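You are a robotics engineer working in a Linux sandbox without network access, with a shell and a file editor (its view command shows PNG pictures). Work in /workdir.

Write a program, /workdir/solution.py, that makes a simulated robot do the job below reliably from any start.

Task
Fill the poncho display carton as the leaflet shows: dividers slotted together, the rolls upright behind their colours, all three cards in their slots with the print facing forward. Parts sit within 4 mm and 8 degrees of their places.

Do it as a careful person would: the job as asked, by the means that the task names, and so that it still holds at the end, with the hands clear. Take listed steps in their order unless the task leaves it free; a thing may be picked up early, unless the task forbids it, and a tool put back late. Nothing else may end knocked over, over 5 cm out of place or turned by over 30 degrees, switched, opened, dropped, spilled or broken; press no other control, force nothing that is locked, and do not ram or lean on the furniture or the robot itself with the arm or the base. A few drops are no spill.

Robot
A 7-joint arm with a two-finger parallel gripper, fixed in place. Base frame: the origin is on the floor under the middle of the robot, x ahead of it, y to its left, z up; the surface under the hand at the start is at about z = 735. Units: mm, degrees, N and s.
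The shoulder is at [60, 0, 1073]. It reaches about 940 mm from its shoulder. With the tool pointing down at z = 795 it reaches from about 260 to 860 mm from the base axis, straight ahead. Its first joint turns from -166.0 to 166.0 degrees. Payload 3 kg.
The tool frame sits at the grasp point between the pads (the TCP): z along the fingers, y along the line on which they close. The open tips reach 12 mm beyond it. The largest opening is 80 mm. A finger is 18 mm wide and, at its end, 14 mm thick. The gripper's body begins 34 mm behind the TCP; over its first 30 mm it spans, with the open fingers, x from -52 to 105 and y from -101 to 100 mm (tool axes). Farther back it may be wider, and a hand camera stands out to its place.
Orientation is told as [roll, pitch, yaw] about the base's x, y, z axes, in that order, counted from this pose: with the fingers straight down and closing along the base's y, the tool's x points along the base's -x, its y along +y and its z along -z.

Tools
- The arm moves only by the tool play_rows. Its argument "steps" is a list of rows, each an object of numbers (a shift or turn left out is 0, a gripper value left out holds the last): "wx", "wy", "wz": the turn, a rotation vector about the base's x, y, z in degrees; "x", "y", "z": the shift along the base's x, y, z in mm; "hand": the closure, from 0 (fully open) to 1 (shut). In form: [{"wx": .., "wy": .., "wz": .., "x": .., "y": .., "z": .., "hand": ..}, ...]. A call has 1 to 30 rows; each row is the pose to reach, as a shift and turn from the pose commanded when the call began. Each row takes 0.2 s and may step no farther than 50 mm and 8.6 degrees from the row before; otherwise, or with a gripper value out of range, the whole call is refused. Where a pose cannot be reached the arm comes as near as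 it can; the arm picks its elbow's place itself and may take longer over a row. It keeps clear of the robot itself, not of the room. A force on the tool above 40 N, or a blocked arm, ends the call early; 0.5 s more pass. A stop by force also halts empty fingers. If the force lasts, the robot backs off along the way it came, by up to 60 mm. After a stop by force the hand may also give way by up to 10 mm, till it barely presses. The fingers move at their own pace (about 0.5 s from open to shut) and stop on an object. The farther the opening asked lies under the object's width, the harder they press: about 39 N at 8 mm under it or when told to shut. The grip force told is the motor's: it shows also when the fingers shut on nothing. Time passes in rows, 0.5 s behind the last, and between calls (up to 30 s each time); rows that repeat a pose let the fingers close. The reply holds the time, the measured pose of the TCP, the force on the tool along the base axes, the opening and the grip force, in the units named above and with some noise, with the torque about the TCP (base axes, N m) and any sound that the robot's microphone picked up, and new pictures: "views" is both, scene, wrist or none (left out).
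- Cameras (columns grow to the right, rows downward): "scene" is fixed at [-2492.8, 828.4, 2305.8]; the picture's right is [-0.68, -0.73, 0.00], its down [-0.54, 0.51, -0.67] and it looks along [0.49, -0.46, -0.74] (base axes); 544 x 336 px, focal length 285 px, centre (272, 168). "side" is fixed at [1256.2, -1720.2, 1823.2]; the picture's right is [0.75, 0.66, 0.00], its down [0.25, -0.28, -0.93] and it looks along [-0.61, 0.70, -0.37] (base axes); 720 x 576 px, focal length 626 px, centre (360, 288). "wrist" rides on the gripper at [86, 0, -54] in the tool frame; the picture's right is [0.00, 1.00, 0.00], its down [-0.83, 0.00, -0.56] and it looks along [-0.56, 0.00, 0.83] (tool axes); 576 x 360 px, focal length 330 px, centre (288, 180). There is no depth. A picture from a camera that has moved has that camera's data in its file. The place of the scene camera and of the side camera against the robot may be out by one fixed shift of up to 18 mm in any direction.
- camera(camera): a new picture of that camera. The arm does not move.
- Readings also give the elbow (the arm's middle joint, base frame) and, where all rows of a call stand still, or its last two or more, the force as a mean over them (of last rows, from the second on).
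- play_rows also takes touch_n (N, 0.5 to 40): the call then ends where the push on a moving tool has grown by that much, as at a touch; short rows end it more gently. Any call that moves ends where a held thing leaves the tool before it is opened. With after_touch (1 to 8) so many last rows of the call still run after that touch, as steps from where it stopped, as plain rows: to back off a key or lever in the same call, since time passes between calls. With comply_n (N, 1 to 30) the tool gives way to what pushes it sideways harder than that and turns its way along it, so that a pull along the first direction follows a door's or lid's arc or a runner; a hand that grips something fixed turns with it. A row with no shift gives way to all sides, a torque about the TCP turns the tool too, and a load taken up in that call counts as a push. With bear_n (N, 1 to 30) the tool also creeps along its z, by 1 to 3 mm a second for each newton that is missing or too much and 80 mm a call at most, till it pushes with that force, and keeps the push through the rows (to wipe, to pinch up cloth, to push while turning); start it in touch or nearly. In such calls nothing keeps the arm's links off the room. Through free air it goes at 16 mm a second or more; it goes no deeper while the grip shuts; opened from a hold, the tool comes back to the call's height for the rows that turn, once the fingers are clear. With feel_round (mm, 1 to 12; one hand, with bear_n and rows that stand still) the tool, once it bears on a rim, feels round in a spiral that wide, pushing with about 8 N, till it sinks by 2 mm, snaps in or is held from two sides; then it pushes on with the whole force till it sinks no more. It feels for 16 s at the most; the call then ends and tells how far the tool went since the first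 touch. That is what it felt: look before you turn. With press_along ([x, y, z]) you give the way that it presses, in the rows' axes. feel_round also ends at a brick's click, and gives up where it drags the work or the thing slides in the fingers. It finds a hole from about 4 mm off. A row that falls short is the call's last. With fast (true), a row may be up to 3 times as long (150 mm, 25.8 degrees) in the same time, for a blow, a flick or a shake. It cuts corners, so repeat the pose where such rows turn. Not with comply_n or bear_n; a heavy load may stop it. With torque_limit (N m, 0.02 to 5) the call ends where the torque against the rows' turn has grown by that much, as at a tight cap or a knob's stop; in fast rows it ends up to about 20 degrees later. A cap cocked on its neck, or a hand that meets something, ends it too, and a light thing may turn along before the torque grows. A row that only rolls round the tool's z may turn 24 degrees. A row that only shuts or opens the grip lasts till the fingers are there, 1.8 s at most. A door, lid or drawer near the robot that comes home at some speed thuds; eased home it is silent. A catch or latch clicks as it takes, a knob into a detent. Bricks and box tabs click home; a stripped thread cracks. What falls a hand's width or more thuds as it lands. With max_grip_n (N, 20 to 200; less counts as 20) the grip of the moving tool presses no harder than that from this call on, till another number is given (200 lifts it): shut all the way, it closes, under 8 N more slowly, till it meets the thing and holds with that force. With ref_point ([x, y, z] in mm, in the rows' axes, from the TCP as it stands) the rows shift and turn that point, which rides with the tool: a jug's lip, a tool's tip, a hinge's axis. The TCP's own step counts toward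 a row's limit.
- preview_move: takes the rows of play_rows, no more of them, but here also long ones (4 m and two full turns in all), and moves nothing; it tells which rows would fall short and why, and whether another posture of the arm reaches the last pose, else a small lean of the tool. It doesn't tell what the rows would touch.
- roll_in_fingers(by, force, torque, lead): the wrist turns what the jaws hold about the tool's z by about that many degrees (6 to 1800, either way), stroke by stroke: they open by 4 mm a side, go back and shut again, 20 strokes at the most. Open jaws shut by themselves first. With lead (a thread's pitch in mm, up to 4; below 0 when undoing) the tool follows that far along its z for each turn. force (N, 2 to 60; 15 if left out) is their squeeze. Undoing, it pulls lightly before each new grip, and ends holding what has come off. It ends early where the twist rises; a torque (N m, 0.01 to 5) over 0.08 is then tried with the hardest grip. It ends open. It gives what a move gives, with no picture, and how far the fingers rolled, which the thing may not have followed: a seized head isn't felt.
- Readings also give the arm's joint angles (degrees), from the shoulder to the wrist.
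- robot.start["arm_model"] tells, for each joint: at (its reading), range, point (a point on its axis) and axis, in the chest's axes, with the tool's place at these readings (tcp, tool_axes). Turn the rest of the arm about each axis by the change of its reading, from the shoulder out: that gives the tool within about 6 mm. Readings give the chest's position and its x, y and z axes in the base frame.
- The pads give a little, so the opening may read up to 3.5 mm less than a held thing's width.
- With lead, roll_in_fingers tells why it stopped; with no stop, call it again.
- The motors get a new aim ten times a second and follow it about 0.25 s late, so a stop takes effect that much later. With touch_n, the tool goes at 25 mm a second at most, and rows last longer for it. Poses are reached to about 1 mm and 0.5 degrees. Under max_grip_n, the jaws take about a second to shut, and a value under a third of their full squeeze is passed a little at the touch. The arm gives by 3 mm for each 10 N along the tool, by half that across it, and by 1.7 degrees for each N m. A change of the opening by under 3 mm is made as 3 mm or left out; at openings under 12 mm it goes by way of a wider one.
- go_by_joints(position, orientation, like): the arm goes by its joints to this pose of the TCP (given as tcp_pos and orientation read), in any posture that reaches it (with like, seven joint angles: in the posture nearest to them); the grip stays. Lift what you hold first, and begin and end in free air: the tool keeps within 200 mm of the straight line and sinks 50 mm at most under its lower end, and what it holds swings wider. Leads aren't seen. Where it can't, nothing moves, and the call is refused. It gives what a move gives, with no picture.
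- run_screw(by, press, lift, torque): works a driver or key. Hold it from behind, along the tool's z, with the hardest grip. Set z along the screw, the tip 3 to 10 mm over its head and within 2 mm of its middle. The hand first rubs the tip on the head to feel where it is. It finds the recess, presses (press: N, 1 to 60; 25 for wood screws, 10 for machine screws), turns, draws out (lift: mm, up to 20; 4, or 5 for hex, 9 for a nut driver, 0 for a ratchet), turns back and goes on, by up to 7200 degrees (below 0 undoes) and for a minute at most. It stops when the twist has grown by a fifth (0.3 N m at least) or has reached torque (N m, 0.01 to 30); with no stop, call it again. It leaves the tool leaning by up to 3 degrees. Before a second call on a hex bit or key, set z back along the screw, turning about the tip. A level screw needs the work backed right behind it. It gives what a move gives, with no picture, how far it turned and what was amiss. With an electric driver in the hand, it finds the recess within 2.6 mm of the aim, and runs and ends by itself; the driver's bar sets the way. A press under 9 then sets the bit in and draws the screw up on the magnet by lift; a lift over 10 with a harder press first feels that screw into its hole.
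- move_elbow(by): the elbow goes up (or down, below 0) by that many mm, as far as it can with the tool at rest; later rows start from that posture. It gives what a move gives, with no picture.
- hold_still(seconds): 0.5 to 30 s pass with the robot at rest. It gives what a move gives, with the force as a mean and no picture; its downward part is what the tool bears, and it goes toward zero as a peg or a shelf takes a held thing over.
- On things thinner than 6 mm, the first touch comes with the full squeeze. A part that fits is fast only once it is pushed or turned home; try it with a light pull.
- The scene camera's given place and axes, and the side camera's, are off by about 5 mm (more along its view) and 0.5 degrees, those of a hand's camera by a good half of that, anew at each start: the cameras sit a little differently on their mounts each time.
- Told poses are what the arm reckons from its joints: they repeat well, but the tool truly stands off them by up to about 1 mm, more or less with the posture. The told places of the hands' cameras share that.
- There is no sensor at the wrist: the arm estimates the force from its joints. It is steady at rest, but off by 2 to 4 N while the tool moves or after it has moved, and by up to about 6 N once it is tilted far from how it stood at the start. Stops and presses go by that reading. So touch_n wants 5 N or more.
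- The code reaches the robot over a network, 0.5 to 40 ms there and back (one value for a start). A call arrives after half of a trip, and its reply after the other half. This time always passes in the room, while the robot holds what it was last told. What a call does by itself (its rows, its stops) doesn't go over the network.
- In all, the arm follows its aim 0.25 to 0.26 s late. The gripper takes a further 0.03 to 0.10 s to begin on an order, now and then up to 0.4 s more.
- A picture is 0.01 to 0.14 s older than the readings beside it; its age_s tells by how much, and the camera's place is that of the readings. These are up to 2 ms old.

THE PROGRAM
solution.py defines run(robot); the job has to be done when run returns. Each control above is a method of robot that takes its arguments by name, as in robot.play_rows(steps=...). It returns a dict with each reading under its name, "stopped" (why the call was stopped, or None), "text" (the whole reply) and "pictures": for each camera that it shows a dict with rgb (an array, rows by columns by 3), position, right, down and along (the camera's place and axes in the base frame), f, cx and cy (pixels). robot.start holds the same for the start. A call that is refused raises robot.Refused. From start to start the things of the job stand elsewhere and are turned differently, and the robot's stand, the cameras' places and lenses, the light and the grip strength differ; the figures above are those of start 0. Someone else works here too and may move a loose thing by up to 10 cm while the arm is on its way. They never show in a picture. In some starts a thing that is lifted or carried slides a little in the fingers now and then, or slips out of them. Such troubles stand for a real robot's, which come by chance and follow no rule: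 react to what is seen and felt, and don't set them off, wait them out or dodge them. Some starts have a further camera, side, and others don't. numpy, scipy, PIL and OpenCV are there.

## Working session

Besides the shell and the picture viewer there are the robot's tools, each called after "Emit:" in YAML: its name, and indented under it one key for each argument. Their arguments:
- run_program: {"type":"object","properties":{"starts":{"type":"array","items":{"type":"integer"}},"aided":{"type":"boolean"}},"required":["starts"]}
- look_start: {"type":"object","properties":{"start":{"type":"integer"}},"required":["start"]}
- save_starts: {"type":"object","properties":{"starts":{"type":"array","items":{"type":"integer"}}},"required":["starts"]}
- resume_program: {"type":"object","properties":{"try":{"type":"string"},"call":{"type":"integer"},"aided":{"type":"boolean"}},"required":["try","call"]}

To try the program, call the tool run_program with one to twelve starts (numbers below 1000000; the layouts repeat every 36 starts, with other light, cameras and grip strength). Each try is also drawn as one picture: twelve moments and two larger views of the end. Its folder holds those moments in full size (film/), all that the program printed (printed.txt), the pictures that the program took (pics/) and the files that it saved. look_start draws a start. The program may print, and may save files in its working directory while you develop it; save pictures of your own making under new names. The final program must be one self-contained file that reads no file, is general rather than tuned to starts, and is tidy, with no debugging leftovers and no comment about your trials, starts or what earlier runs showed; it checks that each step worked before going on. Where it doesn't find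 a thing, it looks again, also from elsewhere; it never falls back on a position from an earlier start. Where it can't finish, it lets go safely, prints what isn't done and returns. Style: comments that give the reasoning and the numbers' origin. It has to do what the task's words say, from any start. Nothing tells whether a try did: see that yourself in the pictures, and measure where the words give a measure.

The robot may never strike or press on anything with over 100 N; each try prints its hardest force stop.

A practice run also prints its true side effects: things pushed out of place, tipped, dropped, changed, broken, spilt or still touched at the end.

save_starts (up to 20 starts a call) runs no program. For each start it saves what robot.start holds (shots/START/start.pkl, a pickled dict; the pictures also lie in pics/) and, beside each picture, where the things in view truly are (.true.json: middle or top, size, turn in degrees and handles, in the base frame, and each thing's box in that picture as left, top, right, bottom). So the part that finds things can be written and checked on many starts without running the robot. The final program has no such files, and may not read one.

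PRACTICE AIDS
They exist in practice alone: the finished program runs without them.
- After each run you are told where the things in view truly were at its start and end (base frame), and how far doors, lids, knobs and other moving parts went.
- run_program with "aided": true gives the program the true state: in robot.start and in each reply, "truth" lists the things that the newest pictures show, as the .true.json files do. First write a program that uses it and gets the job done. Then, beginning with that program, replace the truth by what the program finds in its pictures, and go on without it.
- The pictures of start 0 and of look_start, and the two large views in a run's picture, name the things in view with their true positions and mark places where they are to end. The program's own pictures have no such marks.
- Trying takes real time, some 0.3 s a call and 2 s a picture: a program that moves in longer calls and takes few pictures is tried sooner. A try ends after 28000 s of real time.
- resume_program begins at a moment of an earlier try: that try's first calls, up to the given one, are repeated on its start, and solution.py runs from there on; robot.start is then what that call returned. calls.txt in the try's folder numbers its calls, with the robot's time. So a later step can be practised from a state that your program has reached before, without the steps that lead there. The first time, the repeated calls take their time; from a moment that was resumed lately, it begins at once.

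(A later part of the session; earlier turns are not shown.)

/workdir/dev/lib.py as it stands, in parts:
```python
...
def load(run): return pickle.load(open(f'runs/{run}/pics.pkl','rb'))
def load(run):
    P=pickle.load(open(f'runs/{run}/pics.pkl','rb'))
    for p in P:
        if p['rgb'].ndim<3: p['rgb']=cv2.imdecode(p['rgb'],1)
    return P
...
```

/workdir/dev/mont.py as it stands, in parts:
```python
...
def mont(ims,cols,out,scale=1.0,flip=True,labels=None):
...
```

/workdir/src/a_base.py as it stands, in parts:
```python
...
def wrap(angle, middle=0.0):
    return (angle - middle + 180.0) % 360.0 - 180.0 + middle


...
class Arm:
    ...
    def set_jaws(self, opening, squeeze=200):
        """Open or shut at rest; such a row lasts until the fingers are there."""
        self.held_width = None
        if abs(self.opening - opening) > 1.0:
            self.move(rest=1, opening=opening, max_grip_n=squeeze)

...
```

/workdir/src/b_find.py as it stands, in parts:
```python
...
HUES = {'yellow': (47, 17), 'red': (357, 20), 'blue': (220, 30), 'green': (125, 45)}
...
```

```bash
cd /workdir; ls runs | tail -30; cat dev/lib.py dev/m.py dev/x_drop.py dev/x_exp2.py dev/x_exp4.py dev/fall2.py
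```

```text
014_start66
015_start100
015_start101
015_start102
015_start103
015_start104
015_start105
015_start106
015_start107
015_start108
015_start109
016_start100
016_start101
016_start104
016_start107
017_start100
017_start104
017_start106
018_start100
018_start104
019_start110
019_start111
019_start112
019_start113
019_start114
019_start115
019_start116
019_start117
019_start118
019_start119
import sys,pickle,json,time,glob; sys.path.insert(0,'src'); sys.path.insert(0,'dev')
import numpy as np,cv2
from mont import mont
np.set_printoptions(precision=2,suppress=True,linewidth=170)
def load(run): return pickle.load(open(f'runs/{run}/pics.pkl','rb'))
def load(run):
    P=pickle.load(open(f'runs/{run}/pics.pkl','rb'))
    for p in P:
        if p['rgb'].ndim<3: p['rgb']=cv2.imdecode(p['rgb'],1)
    return P
def mat_of(run):
    import re
    for l in open(f'runs/{run}/log.txt'):
        if l.startswith('## MAT'): return np.array(eval(l[7:])).reshape(4,4)
import sys; sys.path.insert(0,'dev')
from lib import *
# usage: m.py cols scale run:i,j,a-b [run:...]
ims=[];lab=[]
for a in sys.argv[3:]:
    run,idx=a.split(':'); P=load(run); I=[]
    for x in idx.split(','):
        I+=list(range(int(x.split('-')[0]),int(x.split('-')[1])+1)) if '-' in x[1:] else [int(x)]
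    for i in I:
        if i<len(P): ims.append(P[i]['rgb']); lab.append(f"{run.split('start')[1]}/{i} {P[i]['name']}")
mont(ims,int(sys.argv[1]),'/tmp/m.png',float(sys.argv[2]),labels=lab)


def drop(self, t, target_yaw):
    """Emulate a slip t seconds after the lift, on the real path."""
    arm = self.arm
    start = arm.aim
    high = self.at_travel_height(start)
    goal = looking_at(apply(self.carton, (0, 0, RIM)), heading(self.carton) + target_yaw, 300)
    if t < 2.3:
        a, b, f = start, raised(start, np.interp(t, (0.7, 1.3, 1.8), (-26, -24, 0))), 1.0
    elif t < 3.7:
        a, b, f = start, high, min(1.0, (t - 2.3) / 1.0)
    else:
        self.move(high); a, b, f = high, goal, (t - 3.7) / 1.8
    shift, turn = difference(a, b)
    n = int(max(np.linalg.norm(shift) / 40, np.linalg.norm(turn) / 7)) + 1
    rows = []
    for i in range(1, int(f * n) + 3):
        T = between(a, b, min(1, i / n))
        rows.append(dict(zip(('x', 'y', 'z', 'wx', 'wy', 'wz'), np.concatenate(difference(arm.aim, T)).tolist())))
        if i > f * n + 1: rows[-1]['hand'] = 1 - (arm.held_width + 10) / 80
    arm.held_width = None
    arm.note(arm.robot.play_rows(steps=rows)); arm.aim = T
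    log('DROP', t, apply(inverse(self.mat), between(a, b, f)[:3, 3]))
    return between(a, b, f)[:3, 3]


def views_round(self, place):
    self.arm.set_jaws(80)
    views = []
    for yaw, pitch in ((-80, 0), (0, 0), (0, 30), (90, 0), (180, 0)):
        tool = next((T for T in (self.at_travel_height(looking_at(place, heading(self.mat) + yaw + d, 380, pitch)) for d in (0, -20, 20, -40, 40)) if reachable(T)), None)
        if tool is not None:
            self.go(tool); views.append(self.arm.look())
    return views


def locate(self, sheet, place, half):
    views = views_round(self, place)
    rng = np.random.default_rng(0)
    g = scatter(rng, np.r_[place[:2], self.mat[2, 3]], half, np.array([sheet.length, sheet.height]), 60000)
    G, S = climb(sheet_score(views, sheet, np.array([apply(self.mat @ o.stand, (0, 0, 28)) for o in DIVIDERS if o is not sheet])), g, rng)
    A = axes_of(G[:1])[0]
    T = pose(*G[0, :3]); T[:3, :3] = np.c_[A[2], A[0], A[1]]
    if T[2, 0] < 0: T = T @ pose(rz=180)
    if T[:3, 2] @ self.mat[:3, 0] > 0: T = T @ pose(rx=180)
    log('LOC', apply(inverse(self.mat), G[0, :3]), G[0, 3:] - [0, 0, heading(self.mat)], S[0])
    return T @ pose(z=-sheet.height / 2)


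def do(self):
    arm = self.arm
    seed = int(self.arm.robot.start['pictures']['wrist']['rgb'].sum())
    self.calibrate(); self.find_mat()
    log('MAT', list(map(float, self.mat.ravel())))
    M = self.mat
    for u, v, yaw, a, opening in ((-160, 60, 0, 0, 80), (-165, 60, 0, 20, 80), (-165, 60, 0, 35, 80), (-165, 60, 0, 45, 80), (-165, 60, 0, 55, 80), (-140, 120, 90, 35, 80), (-140, 120, 90, 45, 80), (-140, 120, 90, 30, 20), (-200, 60, 0, 30, 80)):
        if yaw and seed % 2: continue
        arm.set_jaws(opening)
        if a == 0:
            F = M @ pose(u, v); tool = lambda h: raised(F @ pose(z=12) @ DOWN, h)
        else:
            F = M @ pose(u, v, rz=yaw) @ pose(ry=-a); tool = lambda h: raised(F @ pose(x=opening / 2, z=12) @ pose(rz=90) @ DOWN, h)
        if not reachable(tool(0)): log('unreach', a); continue
        self.go(tool(60)); arm.move(tool(35)); arm.move(tool(-16), step=2, touch_n=7)
        log('GEOM', u, yaw, a, opening, (arm.tool - tool(0))[2, 3], difference(tool(0), arm.tool)[1], arm.reply['joint angles'])
        arm.move(tool(60))
    sheet = DIVIDERS[0]
    grip, side = self.take_sheet(sheet, self.see_sheet(sheet, M @ sheet.stand, 25))
    at = M @ pose(-165, 20)
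    self.go(raised(at @ grip, 30)); arm.move(raised(at @ grip, -12), step=3, touch_n=9)
    arm.set_jaws(14)
    arm.move(at @ pose(z=8) @ grip, at @ pose(22, 0, 12) @ grip, at @ pose(30, 0, 40) @ grip, step=4)
    foot = locate(self, sheet, apply(M, (-135, 20, 0)), 40)
    # drag
    goal = M @ pose(-200 + sheet.height, 20, 1.5) @ pose(ry=-90)
    press = pose(1.5 + 12, 0, sheet.height / 2 - 8) @ pose(ry=90) @ DOWN
    flat = lambda T: pose(*T[:3, 3], rz=np.degrees(np.arctan2(-T[1, 2], -T[0, 2]))) @ pose(ry=-90)
    arm.set_jaws(60)
    start, end = flat(foot) @ press, goal @ press
    self.go(raised(start, 20)); arm.move(raised(start, -6), step=3, touch_n=6)
    log('PRESS', (arm.tool - start)[2, 3])
    end[2, 3] = arm.aim[2, 3]
    arm.move(end, step=5, bear_n=5); arm.aim = arm.tool
    log('DRAGGED', difference(end, arm.tool))
    arm.look()
    arm.move(raised(arm.aim, 30), step=10)
    foot = locate(self, sheet, apply(M, (-160, 20, 0)), 40)
    foot = flat(foot); foot[2, 3] = M[2, 3] + 1.5
    psi = (55, 60, 50)[seed % 3]
    log('PSI', psi)
    def hand(phi, psi, bite, opening):
        return foot @ pose(ry=phi) @ pose(-1.5, 0, sheet.height, ry=psi - phi) @ pose(x=opening / 2, z=12 - bite) @ pose(rz=90) @ DOWN
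    out = foot[:3, 2]
    back = pose(*(6 * out)) @ hand(0, psi, 3, 80)
    self.go(raised(back, 25)); arm.move(raised(back, -8), step=2, touch_n=6)
    dz = (arm.tool - back)[2, 3] + 0.4
    bite = 3 - dz / np.sin(np.radians(psi))
    log('BITE', dz, bite)
    inn = pose(*(-3 * out))
    arm.move(raised(back, dz), inn @ hand(0, psi, bite, 80), step=2); arm.look()
    arm.move(*[inn @ hand(phi, psi, bite, 80) for phi in range(5, 26, 5)], step=3); arm.look()
    arm.move(*[inn @ hand(phi, max(phi, psi), bite, 80) for phi in range(30, 66, 5)], step=3); arm.look()
    arm.move(inn @ hand(65, 65, 28, 80), step=4); arm.look()
    for opening in range(70, 9, -10):
        arm.move(inn @ hand(65, 65, 28, opening), opening=opening)
    arm.move(inn @ hand(65, 65, 28, 3)); arm.look()
    log('GRASP', arm.grasp(3, 40)); arm.look()
    grip = inverse(inn @ foot @ pose(ry=65)) @ hand(65, 65, 28, 3)
    self.move(raised(arm.aim, 30))
    g2 = self.level_on_mat(sheet, grip)
    self.go(raised(M @ sheet.stand @ g2, 30)); arm.move(raised(M @ sheet.stand @ g2, -3), step=3, touch_n=8)
    log('STAND', (arm.tool - M @ sheet.stand @ g2)[2, 3])
    self.let_go(14)
    self.see_sheet(sheet, M @ sheet.stand, 25)
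Job.do = do


def views_round(self, place):
    self.arm.set_jaws(80)
    views = []
    for yaw, pitch in ((-80, 0), (0, 0), (0, 30), (90, 0), (180, 0)):
        tool = next((T for T in (self.at_travel_height(looking_at(place, heading(self.mat) + yaw + d, 380, pitch)) for d in (0, -20, 20, -40, 40)) if reachable(T)), None)
        if tool is not None:
            self.go(tool); views.append(self.arm.look())
    return views


def do(self):
    rng = np.random.default_rng(int(self.arm.robot.start['pictures']['wrist']['rgb'].sum()))
    self.calibrate(); self.find_mat(); self.survey_rolls()
    log('MAT', list(map(float, self.mat.ravel())))
    k = rng.integers(5)
    for part in DIVIDERS[:k]:
        self.fit(part); self.done.append(part.name)
    for sheet in (DIVIDERS[k], CARDS[0], CARDS[1 + rng.integers(2)]):
        foot = self.see_sheet(sheet, self.mat @ sheet.stand, 25)
        if foot is None: continue
        grip, side = self.take_sheet(sheet, foot)
        log('DROPPING', sheet.name)
        place = drop(self, rng.uniform(0.7, 5), wrap(side + heading(sheet.seat), 45))
        self.let_go(22)
        u, v, _ = apply(inverse(self.mat), place)
        views_round(self, apply(self.mat, (np.clip(u, -80, 40), v, 20)))
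Job.do = do
import sys,time; sys.path.insert(0,'dev')
from lib import *
src=open('src/a_base.py').read()+open('src/b_find.py').read()+open('src/b2_fallen.py').read()+open('src/c_job.py').read()
exec(src)
def log(*a): pass
cases=[(100,28,3,(-27,275,38,75,0,90)),(101,18,1,(-50,75,60,80,20,90)),(103,25,2,(-95,150,28,80,0,50)),(102,52,5,(85,250,60,70,0,90)),(104,55,5,(90,275,60,60,0,90))]
ims=[];lab=[]
for s,i,k,g0 in cases:
    run=f'015_start{s}'; P=load(run); M=mat_of(run); sheet=(DIVIDERS+CARDS)[k]
    V=[View(p,p['tool'],p['mount']) for p in P[i:i+4]]
    C=P[i]['bench']
    others=np.array([apply(C@o.seat if j<k and k<5 else M@o.stand,(0,0,o.height/2)) for j,o in enumerate(DIVIDERS+CARDS) if j!=k])
    rng=np.random.default_rng(0); t=time.time()
    g=np.r_[apply(M,g0[:3]),g0[3:]]+[0,0,0,0,0,heading(M)]
    g=g+rng.normal(size=(20000,6))*[8,8,8,15,10,5]; g[::2,3]=180-g[::2,3]; g[::3,4]*=-1; g[::5,5]+=180
    sc=sheet_score(V,sheet,others)
    G,S=climb(sc,g,rng)
    print(s,k,apply(inverse(M),G[0,:3]),G[0,3:]-[0,0,heading(M)],S[0].round(2),[sc(G[:1],gap)[0].round(2) for gap in (9,7,5,3,2)],flush=True)
    for v in V:
        im=v.rgb.astype(np.uint8).copy(); A=axes_of(G[:1])[0]; c=np.array([(-1,-1,0),(1,-1,0),(1,1,0),(-1,1,0)])*(sheet.length/2,sheet.height/2,0)
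        px=v.project(G[0,:3]+c@A)
        cv2.polylines(im,[(px*8).astype(np.int32)],True,(0,255,255),1,cv2.LINE_AA,3); ims.append(im); lab.append(str(s))
mont(ims,4,'/tmp/m.png',0.75,labels=lab)
```

```bash
cd /workdir; for s in 110 111 112 113 114 115 116 117 118 119; do echo "== $s"; grep -E "DROP|PIC.*|TROUBLE|Trouble|Lost" runs/019_start$s/log.txt | grep -E "DROP|views_round|TROUBLE|Trouble|Lost" | sed -E 's/.*(PIC [0-9]+)/\1/' | tr '\n' ' ' ; echo; done; ls runs/019_start110
```

```text
== 110
## TROUBLE front long divider it slipped out of the fingers ## TROUBLE front long divider the front long divider is not in its stand ## TROUBLE front long divider the front long divider is not in its stand     raise Trouble(f'the {sheet.name} is not in its stand') <run_path>.Trouble: the front long divider is not in its stand 
== 111
## DROPPING back long divider ## DROP 4.01 [-127.94  212.86  250.15] PIC 13 PIC 14 PIC 15 PIC 16 PIC 17 ## DROPPING header card     raise Lost('it slipped out of the fingers') <run_path>.Lost: it slipped out of the fingers 
== 112
## DROPPING right short divider ## DROP 4.88 [-55.72  93.31 254.21] PIC 33 PIC 34 PIC 35 PIC 36 PIC 37 ## DROPPING header card ## DROP 1.07 [109.98 274.74 113.11] PIC 40 PIC 41 PIC 42 PIC 43 PIC 44     raise Trouble(f'the fingers missed the {sheet.name}') <run_path>.Trouble: the fingers missed the NEW card 
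== 113
## DROPPING right short divider ## DROP 4.72 [-48.4  118.94 253.44] PIC 33 PIC 34 PIC 35 PIC 36 PIC 37 ## DROPPING header card ## DROP 2.87 [104.77 272.42 213.31] PIC 40 PIC 41 PIC 42 PIC 43 PIC 44 
== 114
## DROPPING left short divider ## DROP 1.67 [-68.8  275.09  69.85] PIC 25 PIC 26 PIC 27 PIC 28 PIC 29 ## DROPPING header card ## DROP 3.46 [116.   275.23 270.67] PIC 32 PIC 33 PIC 34 PIC 35 PIC 36 
== 115
## DROPPING left short divider ## DROP 4.54 [-75.91 145.97 252.63] PIC 23 PIC 24 PIC 25 PIC 26 PIC 27 ## DROPPING header card ## DROP 4.34 [ 61.17  91.05 265.86] PIC 30 PIC 31 PIC 32 PIC 33 PIC 34 ## DROPPING ONE SIZE card ## DROP 1.40 [ 69.   219.78  78.76] PIC 37 PIC 38 PIC 39 PIC 40 PIC 41 
== 116
## DROPPING middle short divider ## DROP 1.63 [-25.7  275.43  67.73] PIC 29 PIC 30 PIC 31 PIC 32 PIC 33 ## DROPPING header card ## DROP 4.14 [ 75.82 184.3  267.36] PIC 36 PIC 37 PIC 38 PIC 39 PIC 40     raise Trouble(f'the arm was {self.arm.stopped}') <run_path>.Trouble: the arm was stopped in row 1: the force on the tool changed by as much as was asked; the commanded pose now lies on the row's line, as far along as the tool got 
== 117
## DROPPING front long divider ## DROP 3.24 [-111.9   274.74  239.14] PIC 19 PIC 20 PIC 21 PIC 22 PIC 23 ## DROPPING header card ## DROP 2.74 [103.62 182.94 196.52] PIC 26 PIC 27 PIC 28 PIC 29 PIC 30 
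== 118
## DROPPING middle short divider ## DROP 3.15 [-25.7  274.86 222.47] PIC 30 PIC 31 PIC 32 PIC 33 PIC 34 ## DROPPING header card ## DROP 3.86 [ 86.81 150.79 269.43] PIC 37 PIC 38 PIC 39 PIC 40 PIC 41     raise Trouble(f'the arm was {self.arm.stopped}') <run_path>.Trouble: the arm was stopped in row 1: the force on the tool changed by as much as was asked; the commanded pose now lies on the row's line, as far along as the tool got 
== 119
## DROPPING middle short divider ## DROP 4.42 [-48.55 164.29 252.06] PIC 30 PIC 31 PIC 32 PIC 33 PIC 34 ## DROPPING header card ## DROP 1.99 [109.98 275.09 137.87] PIC 37 PIC 38 PIC 39 PIC 40 PIC 41     raise Trouble(f'the arm was {self.arm.stopped}') <run_path>.Trouble: the arm was stopped in row 4: the force on the tool changed by as much as was asked; the commanded pose now lies on the row's line, as far along as the tool got 
calls.txt
film
film.png
log.txt
pics
pics.pkl
printed.txt
solution.py
```

```bash
cd /workdir; python3 dev/m.py 3 0.9 019_start111:14,16 019_start112:34,36 019_start115:24,26 019_start119:31,33 019_start113:34 019_start117:20 019_start118:31 019_start110:17-30 2>&1 | tail -3; grep -c PIC runs/019_start110/log.txt
```

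```text
28
```

View /tmp/m.png

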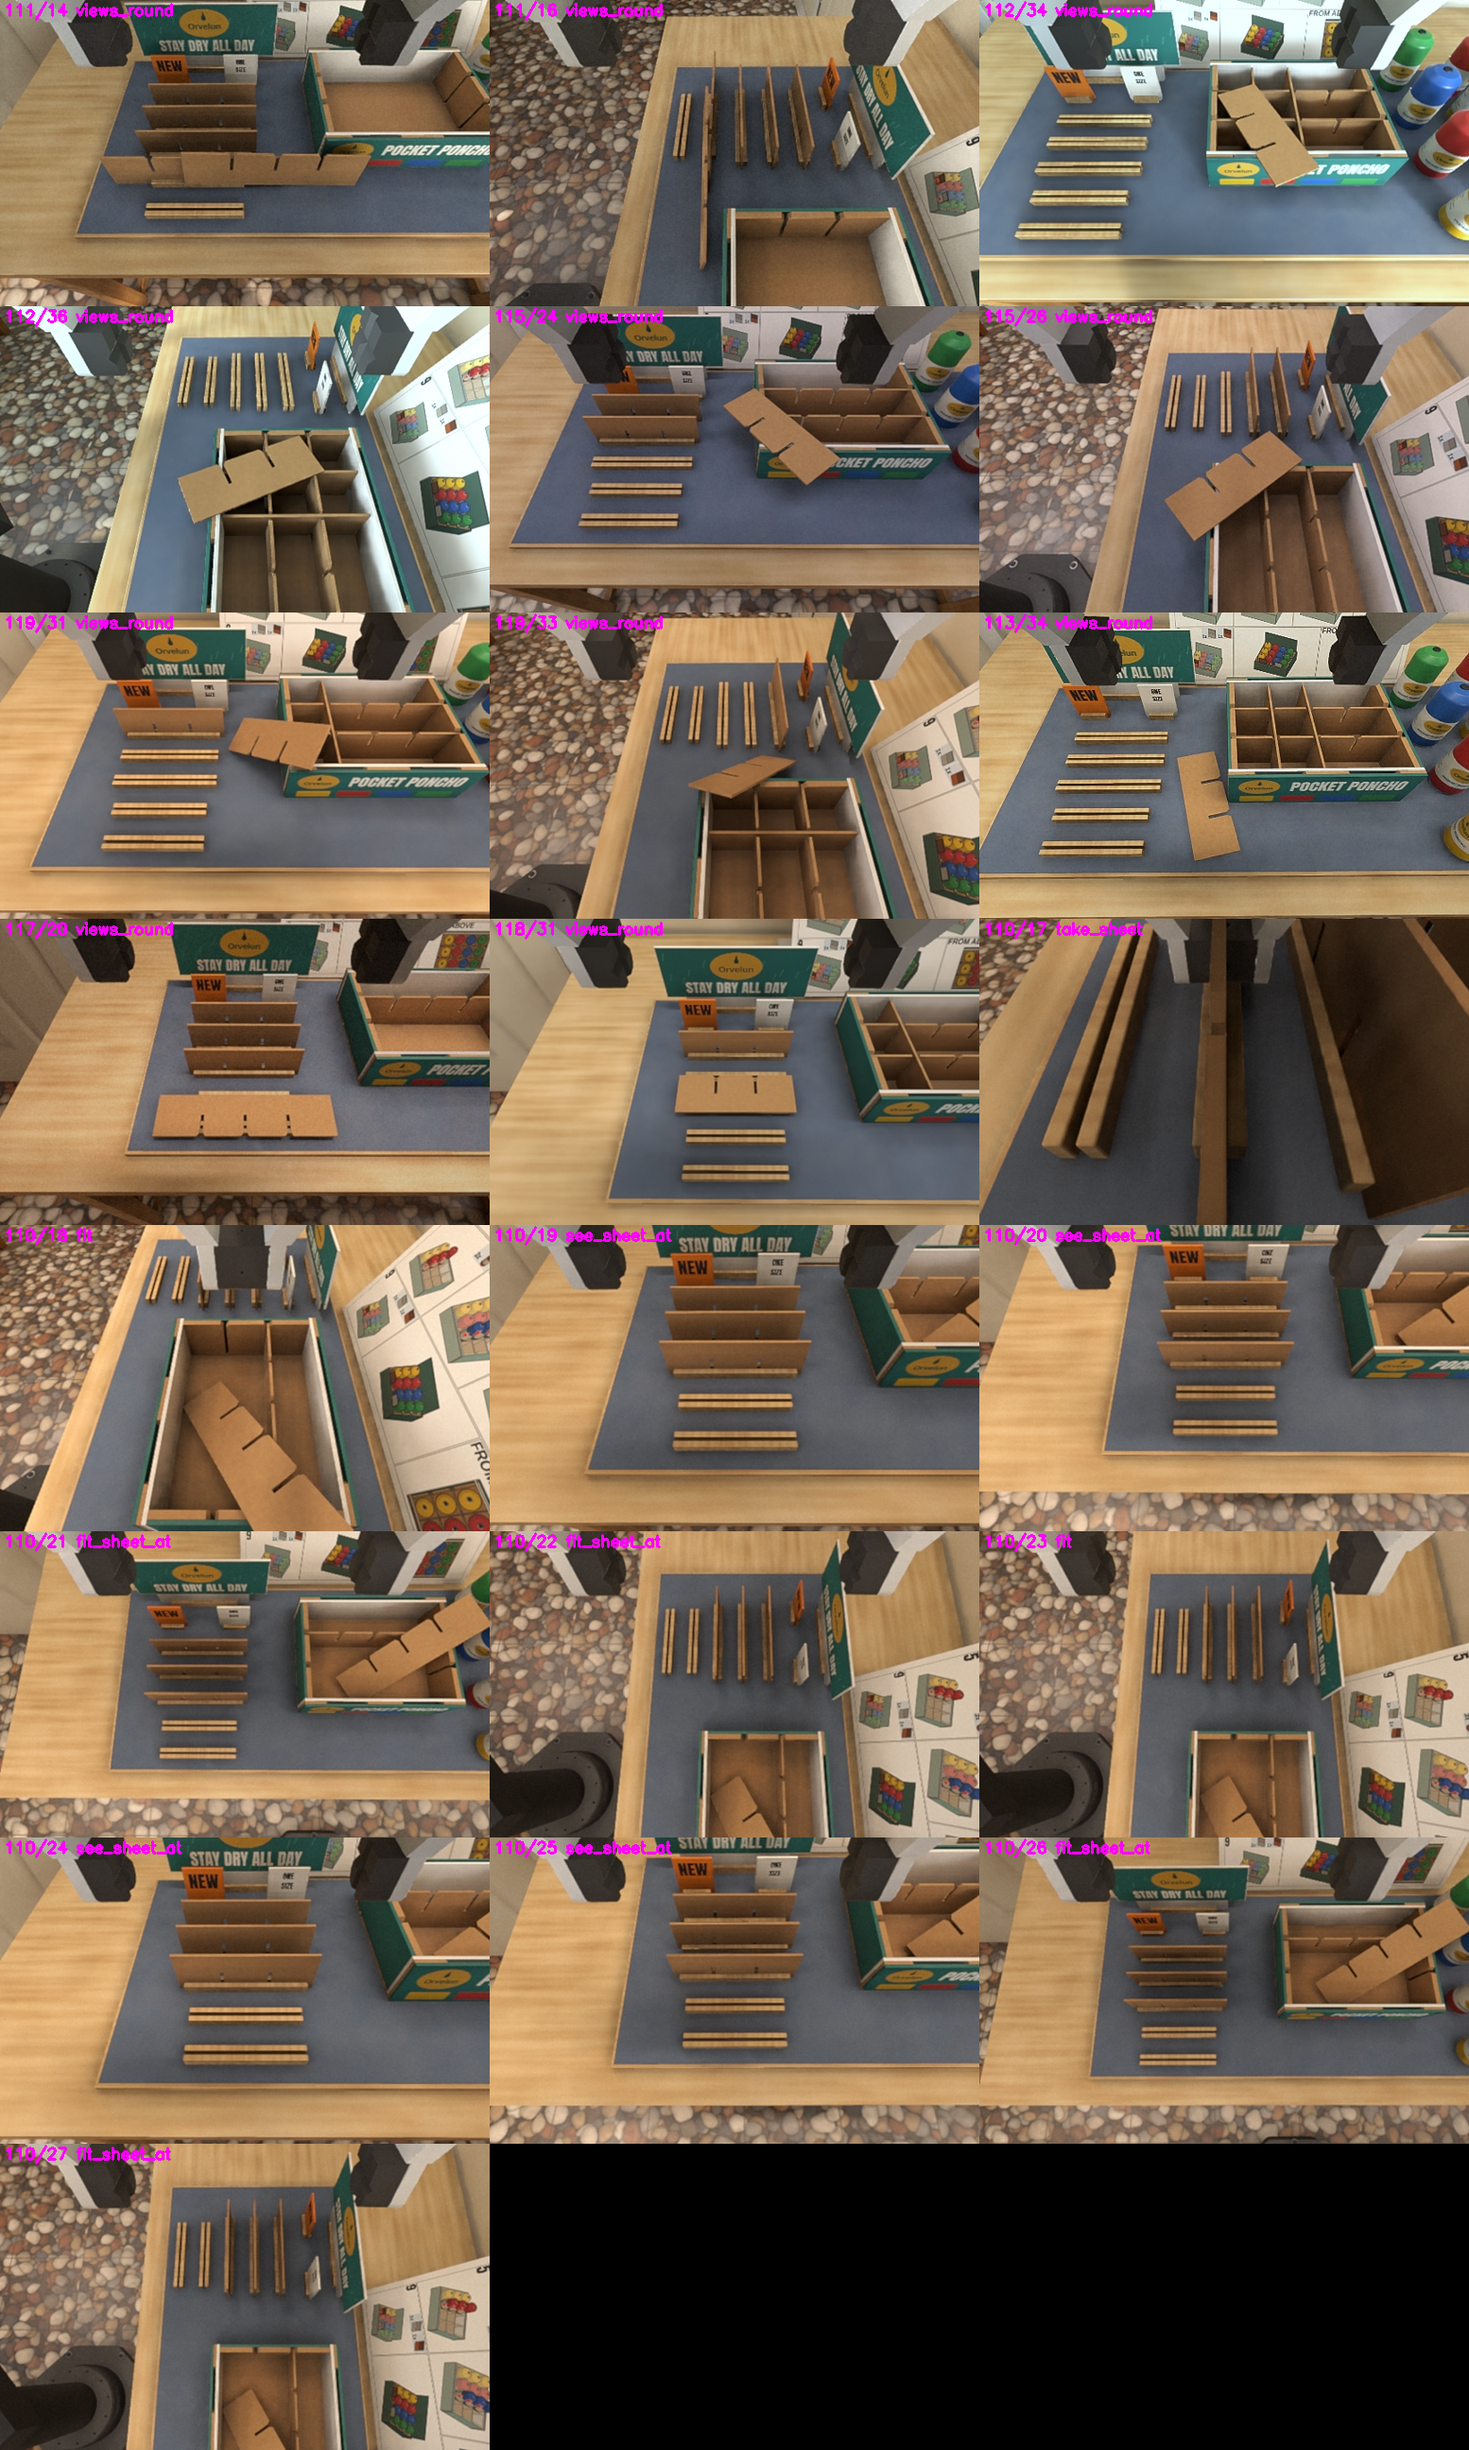

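```bash
cd /workdir; for d in runs/01[0-9]_*; do n=$(grep -c "set_jaws.*g=[1-9]" $d/log.txt 2>/dev/null); s=$(grep -E "left the tool|slipped out" $d/log.txt | head -3 | cut -c1-110 | tr '\n' '|'); echo "$(basename $d) grips=$(grep -cE '/grasp' $d/log.txt) $s"; done 2>/dev/null | cut -c1-260
```

```text
010_start0 grips=0 
011_start0 grips=0 
012_start1 grips=0 
012_start2 grips=0 
012_start3 grips=0 
012_start4 grips=0 
012_start5 grips=0 193 t=288.7 fit_roll/look_at/go  p=[  23.63 -270.45  196.43] F=[-0.2, -1.6, -0.6] w=13.3 g=0.0 q3=2.5 STOP: st|
012_start6 grips=0 
013_start13 grips=18 
013_start16 grips=18 
013_start19 grips=19 
013_start3 grips=19 197 t=314.2 fit_roll/check_carton/look_at/go  p=[  24.32 -279.53  112.3 ] F=[-2.0, -1.2, 8.3] w=0.0 g=17.9 q3=|## TROUBLE yellow roll it slipped out of the fingers|
013_start35 grips=20 
013_start7 grips=16 
014_start36 grips=20 
014_start39 grips=21 346 t=538.4 fit/fit_roll/take_roll  p=[  99.69 -353.73  108.47] F=[2.3, 1.1, -0.8] w=30.2 g=0.1 q3=1.3 STOP: s|## TROUBLE front green roll it slipped out of the fingers|
014_start43 grips=21 
014_start45 grips=22 
014_start47 grips=20 
014_start49 grips=20 
014_start52 grips=23 
014_start55 grips=4 109 t=182.9 fit/fit_sheet/insert_sheet/check_carton/look_at/go/swing  p=[-20.74 174.9  259.3 ] F=[-0.2, 0.3, -|## TROUBLE middle short divider it slipped out of the fingers|
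014_start56 grips=17 311 t=496.0 fit/fit_roll/check_carton/look_at/go  p=[ -57.4  -270.76  229.73] F=[1.2, -0.3, -1.7] w=18.0 g=0.2|## TROUBLE back green roll it slipped out of the fingers|
014_start58 grips=20 
014_start63 grips=5 136 t=224.0 fit/fit_sheet/take_sheet  p=[  2.08 276.55  74.57] F=[0.2, 0.4, -2.2] w=0.0 g=24.9 q3=0.0 STOP: st|## TROUBLE right short divider it slipped out of the fingers|
014_start66 grips=20 
015_start100 grips=6 
015_start101 grips=4 
015_start102 grips=8 
015_start103 grips=5 
015_start104 grips=8 
015_start105 grips=4 ## TROUBLE middle short divider it slipped out of the fingers|
015_start106 grips=6 
015_start107 grips=6 
015_start108 grips=6 
015_start109 grips=7 
016_start100 grips=1 
016_start101 grips=1 
016_start104 grips=1 140 t=264.7 let_go  p=[-154.4   275.23   92.29] F=[-2.3, -1.2, -1.1] w=13.7 g=0.0 q3=0.6 STOP: stopped in row |<run_path>.Trouble: the arm was stopped in row 4: the held thing left the tool; the commanded pose is now the |
016_start107 grips=1 
017_start100 grips=3 
017_start104 grips=1 
017_start106 grips=1 
018_start100 grips=3 
018_start104 grips=1 
019_start110 grips=2 59 t=98.7 fit/fit_sheet/insert_sheet/check_carton/look_at/go/swing  p=[  0.62 -64.64 257.69] F=[2.9, 0.0, -1.0|## TROUBLE front long divider it slipped out of the fingers|
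019_start111 grips=2 58 t=100.5 drop  p=[ 97.94 233.54 257.57] F=[1.1, 0.1, 0.2] w=0.0 g=17.8 q3=4.8 STOP: stopped in row 4: the he|    raise Lost('it slipped out of the fingers')|<run_path>.Lost: it slipped out of the fingers|
019_start112 grips=7 
019_start113 grips=6 
019_start114 grips=4 
019_start115 grips=5 
019_start116 grips=5 
019_start117 grips=3 
019_start118 grips=5 
019_start119 grips=5 
```

```bash
cd /workdir; python3 dev/m.py 4 0.7 015_start100:33-36,41-44 015_start103:36-39 015_start104:49-52 015_start106:39-42; grep -hE "DROP" runs/015_start10*/log.txt | tr '\n' ' '
```

```text
## DROPPING middle short divider ## DROP [-25.7  274.95 138.42] ## DROPPING roll ## DROP [-144.24 -190.57  214.75] ## DROPPING roll ## DROP [-105.56 -221.42  242.26] ## DROPPING front long divider ## DROP [-48.7   72.1  253.46] ## DROPPING roll ## DROP [-128.09 -167.28  234.72] ## DROPPING roll ## DROP [-142.25 -270.99  230.19] ## DROPPING right short divider ## DROP [-31.44 174.97 251.74] ## DROPPING roll ## DROP [-142.9  -272.14  116.89] ## DROPPING roll ## DROP [ -60.83 -271.97  226.87] ## DROPPING header card ## DROP [ 96.47 251.   270.52] ## DROPPING left short divider ## DROP [-75.26 153.99 252.37] ## DROPPING roll ## DROP [-143.91 -189.63  198.54] ## DROPPING roll ## DROP [ -60.86 -178.31  241.92] ## DROPPING right short divider ## DROP [-53.44  96.65 254.13] ## DROPPING roll ## DROP [-143.16 -271.9   165.78] ## DROPPING roll ## DROP [ -60.7  -232.9   235.01] ## DROPPING header card ## DROP [116.   275.21 146.96] ## DROPPING middle short divider ## DROP [-44.34 185.41 251.42] ## DROPPING roll ## DROP [-142.79 -271.6   136.17] ## DROPPING roll ## DROP [-114.34 -196.94  239.41] ## DROPPING middle short divider ## DROP [-47.45 169.39 251.91] ## DROPPING roll ## DROP [ -61.92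 -190.38  189.3 ] ## DROPPING roll ## DROP [ -59.95 -190.23  137.07] ## DROPPING middle short divider ## DROP [-25.7  274.74 239.38] ## DROPPING roll ## DROP [-133.03 -174.85  233.23] ## DROPPING roll ## DROP [ -60.01 -127.34  243.05] ## DROPPING right short divider ## DROP [-57.18  87.62 254.42] ## DROPPING roll ## DROP [ -61.12 -190.05  165.32] ## DROPPING roll ## DROP [-119.21 -152.87  237.67] 
```

View /tmp/m.png

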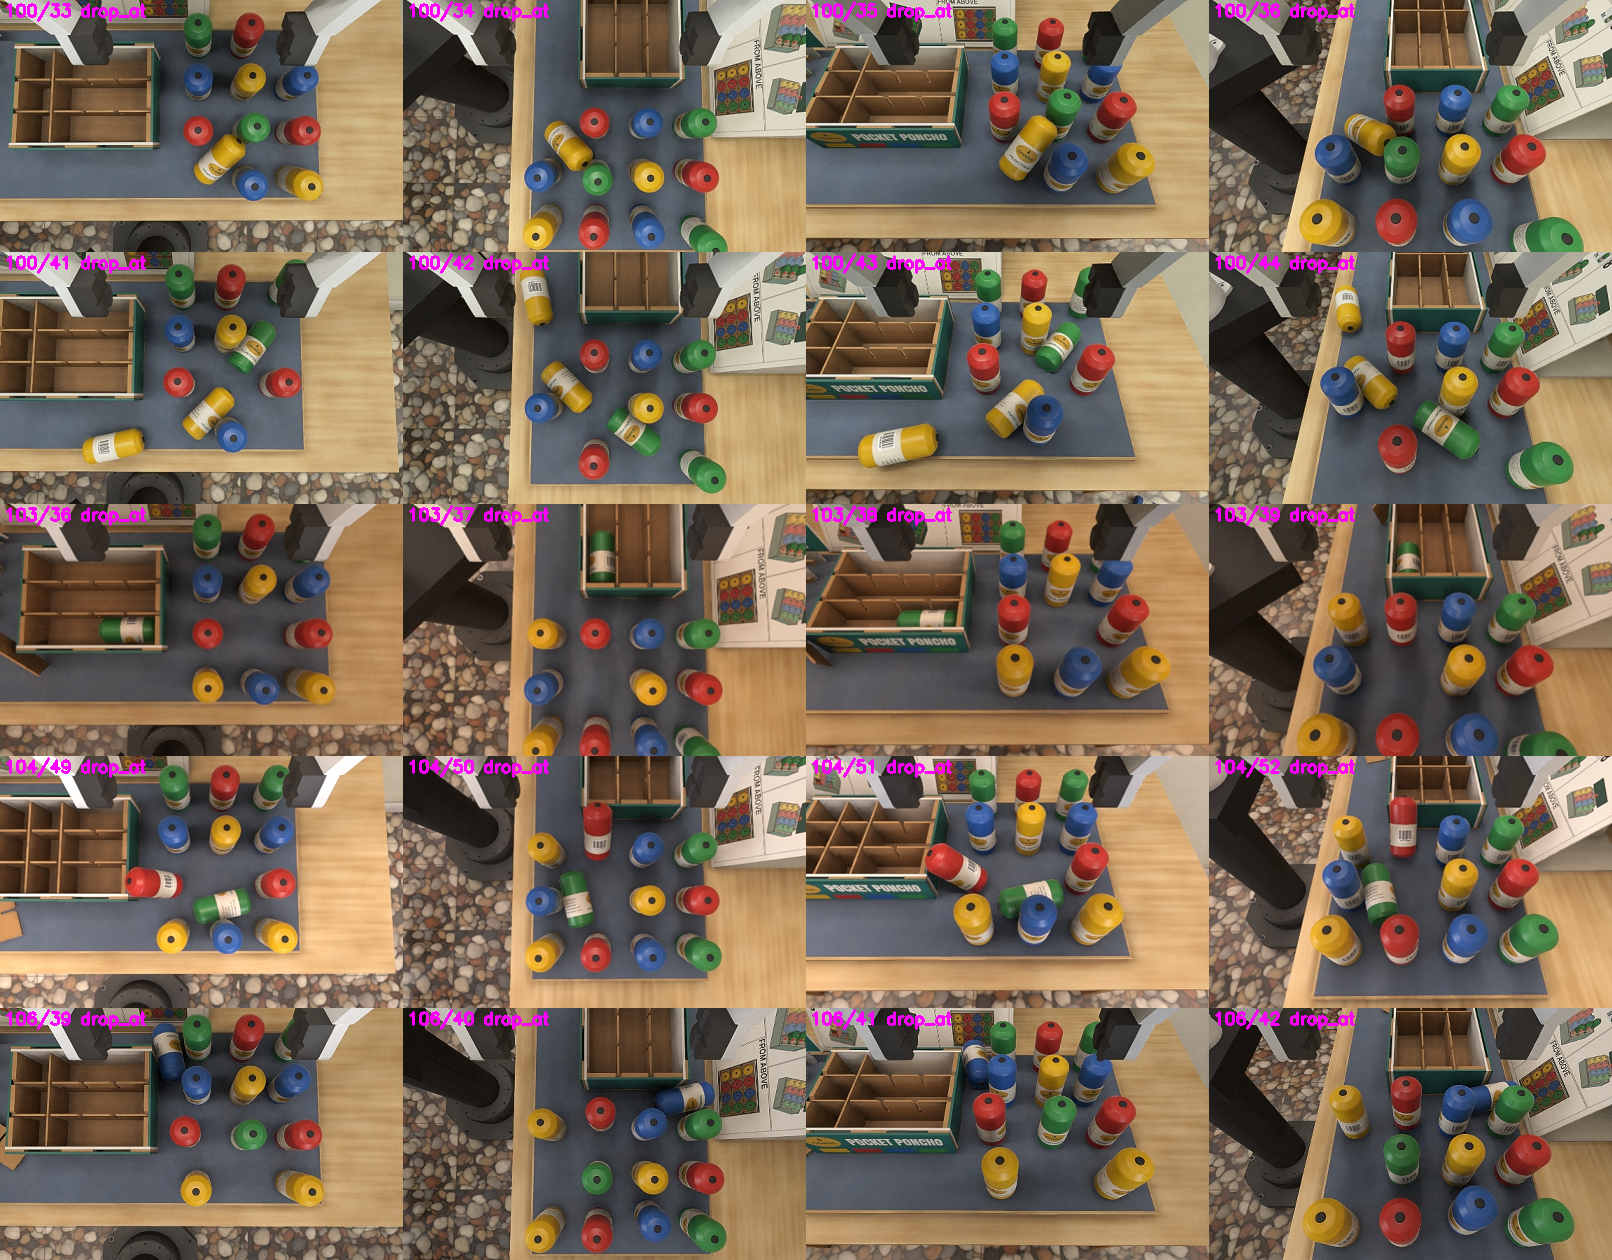

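```bash
cd /workdir; cat dev/kin.py | head -60; python3 -c "
import pickle,glob
f=sorted(glob.glob('shots/*/start.pkl'))[0]
s=pickle.load(open(f,'rb')); print(s.keys()); import pprint; pprint.pprint(s['arm_model'],width=200)"; cat dev/layouts.py | head -40; grep -h "## cal" runs/01[459]*/log.txt | awk '{print $(NF-3),$(NF-2),$NF}' | tr '\n' ';'
```

```text
import sys; sys.path.insert(0,'dev')
from base import *
class Kin:
    def __init__(s,start):
        m=start['arm_model']; s.at=np.array(m['at']); s.lim=np.array(m['range'],float)
        s.pt=np.array(m['point'])+start['chest position']; s.ax=np.array(m['axis'],float); s.ax/=np.linalg.norm(s.ax,axis=1)[:,None]
        s.tcp=np.array(m['tcp'])+start['chest position']; s.R=np.array(m['tool_axes']).T
    def fk(s,q):
        R=np.eye(3); t=np.zeros(3); P=[];A=[]
        for a,p,d in zip(s.ax,s.pt,np.radians(q-s.at)):
            P.append(R@p+t); A.append(R@a)
            r=cv2.Rodrigues(a*d)[0]; t=t+R@(p-r@p); R=R@r
        p=R@s.tcp+t; P=np.array(P);A=np.array(A)
        return p,R@s.R,np.vstack([np.cross(A,p-P).T,200*A.T]),P
    def ik(s,p,R,q0=None,q3=0.,margin=3):
        az=np.degrees(np.arctan2(p[1],p[0]-60))
        if q0 is None:
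            yaw=Oof(R)[2]; q7=(az-yaw+45+180)%360-180-45
            q0=np.array([az,20,q3,100,0,60,q7])
        q=np.array(q0,float)
        for i in range(100):
            a,Ra,J,_=s.fk(q); e=np.r_[p-a,200*cv2.Rodrigues(R@Ra.T)[0].ravel()]
            if np.abs(e).max()<.05: return q
            w=np.array([1,1,.05,1,1,1,1]); Jw=J*w
            d=np.degrees(w*(Jw.T@np.linalg.solve(Jw@Jw.T+25*np.eye(6),e))); d*=min(1,15/np.abs(d).max())
            q=np.clip(q+d,s.lim[:,0]+margin,s.lim[:,1]-margin)
        return None
if __name__=='__main__':
    d=pickle.load(open('shots/0/start.pkl','rb')); K=Kin(d)
    for p in pickle.load(open('runs/005_start0/pics.pkl','rb'))[::2]:
        a,R,_,_=K.fk(p['q']); print(a-p['tcp'],Rot.from_matrix(R@Rof(p['ori']).T).as_rotvec(degrees=True))
    for z in (800,835,870,900,950,1000,1100):
        o=[]
        for pitch in (0,-10,-20,-30,-45,10,20,34):
            for r in range(1100,500,-5):
                q=K.ik(np.array([r+60,0,z]),Rof([0,pitch,0]))
                if q is not None and q[3]>33: break
            o.append(r)
        for roll in (0,10,20,30,45):
            for r in range(1100,500,-5):
                q=K.ik(np.array([r+60,0,z]),Rof([0,-roll,0])@Rot.from_euler('z',-90,degrees=True).as_matrix())
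                if q is not None and q[3]>33: break
            o.append(r)
        print(z,o)
dict_keys(['stopped', 'text', 'time_s', 'tcp_pos', 'orientation', 'contact_force', 'torque', 'gripper_width', 'grip_force', 'joint angles', 'elbow', 'chest position', 'chest axes', 'pictures', 'arm_model'])
{'at': [27.37, -5.06, 0.19, 133.17, 0.0, 51.87, 27.54],
 'axis': [[0.0, 0.0, 1.0], [-0.4598, 0.888, 0.0], [-0.0783, -0.0406, 0.9961], [-0.4628, 0.8865, -0.0003], [0.6976, 0.364, -0.6172], [-0.4628, 0.8865, -0.0003], [0.0004, -0.0001, -1.0]],
 'point': [[60.0, 0.0, 0.0], [60.0, 0.0, 0.0], [35.2, -12.8, 314.8], [108.1, 25.2, 322.0], [421.1, 188.6, 150.0], [421.1, 188.6, 150.0], [499.1, 229.3, 43.0]],
 'range': [[-164.0, 164.0], [-99.0, 99.0], [-164.0, 164.0], [6.0, 174.0], [-164.0, 164.0], [-33.0, 179.0], [-209.0, 119.0]],
 'slides': [False, False, False, False, False, False, False],
 'tcp': [499.2, 229.3, -57.0],
 'tool_axes': [[-1.0, -0.0005, -0.0004], [-0.0005, 1.0, -0.0001], [0.0004, -0.0001, -1.0]]}
import json,glob,numpy as np
def layouts():
    out={}
    for s in range(36):
        T={}
        for f in glob.glob(f'/workdir/shots/{s}/pics/*.true.json'):
            for t in json.load(open(f))['things']: T[tuple(t['centre'])]=t
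        T=list(T.values())
        L=sorted([t for t in T if t['name']=='long divider'],key=lambda t:t['centre'][0])
        yaw=L[0]['yaw']+90
        b=pose(*L[0]['centre'][:2],746,rz=yaw)@pose(155,-275)
        out[s]=(b,[(t['name'].split()[0],np.array([*t['centre'][:2],746])) for t in T if 'roll' in t['name']],len(L))
    return out
[399.73 469.26 44.92;[435. 506.18 45.06;[504.85 505.32 45.07;[504.93 504.92 45.06;[469.58 469.88 44.90;541.28 747.2 45.05;[541.06 470.33 45.02;541.54 746.9 45.12;[363.74 505.69 44.95;[399.27 540.55 44.93;[399. 469.66 44.94;[435.14 505.6 44.94;[399.79 399.5 44.97;[398.83 470.94 45.00;[434.84 505.87 44.90;[363.85 433.67 45.01;[615.61 -49.82 0.06;[435.67 506.6 44.90;[613.91 -51.13 -0.15;[329.02 540.92 45.02;[399.23 470.37 44.92;[399.18 470.21 44.99;[434.76 505.47 44.98;[434.58 505.63 44.95;[470.69 470.51 44.97;469.77 746.9 45.01;[365.4 434.91 44.91;[505.11 505.74 45.05;469.82 747.6 45.00;[504.95 505.17 45.01;[506.15 505.51 45.01;[470.58 469.75 44.90;
```

```bash
cd /workdir; cat > dev/hue.py <<'E'
import sys; sys.path.insert(0,'dev')
from lib import *
exec(open('src/a_base.py').read()+open('src/b_find.py').read())
ims=[]
for run,i in (('015_start100',43),('015_start103',38),('015_start104',51),('015_start106',41),('019_start112',10),('019_start115',10),('019_start118',10),('019_start111',10)):
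    p=load(run)[i]; rgb=np.float32(p['rgb']); H,S,V=cv2.split(cv2.cvtColor(rgb,cv2.COLOR_RGB2HSV))
    out=np.zeros_like(rgb)
    for (n,(m,s)),c in zip(HUES.items(),((255,255,0),(255,0,0),(0,0,255),(0,255,0))):
        out+=((np.abs(wrap(H-m))<s)*np.clip((S-0.3)/0.5,0,1))[...,None]*c
    ims+=[p['rgb'],out.astype(np.uint8),np.repeat((S*255).astype(np.uint8)[...,None],3,2)]
mont(ims,6,'/tmp/m.png',0.55)
E
python3 dev/hue.py
```

```text
(no output)
```

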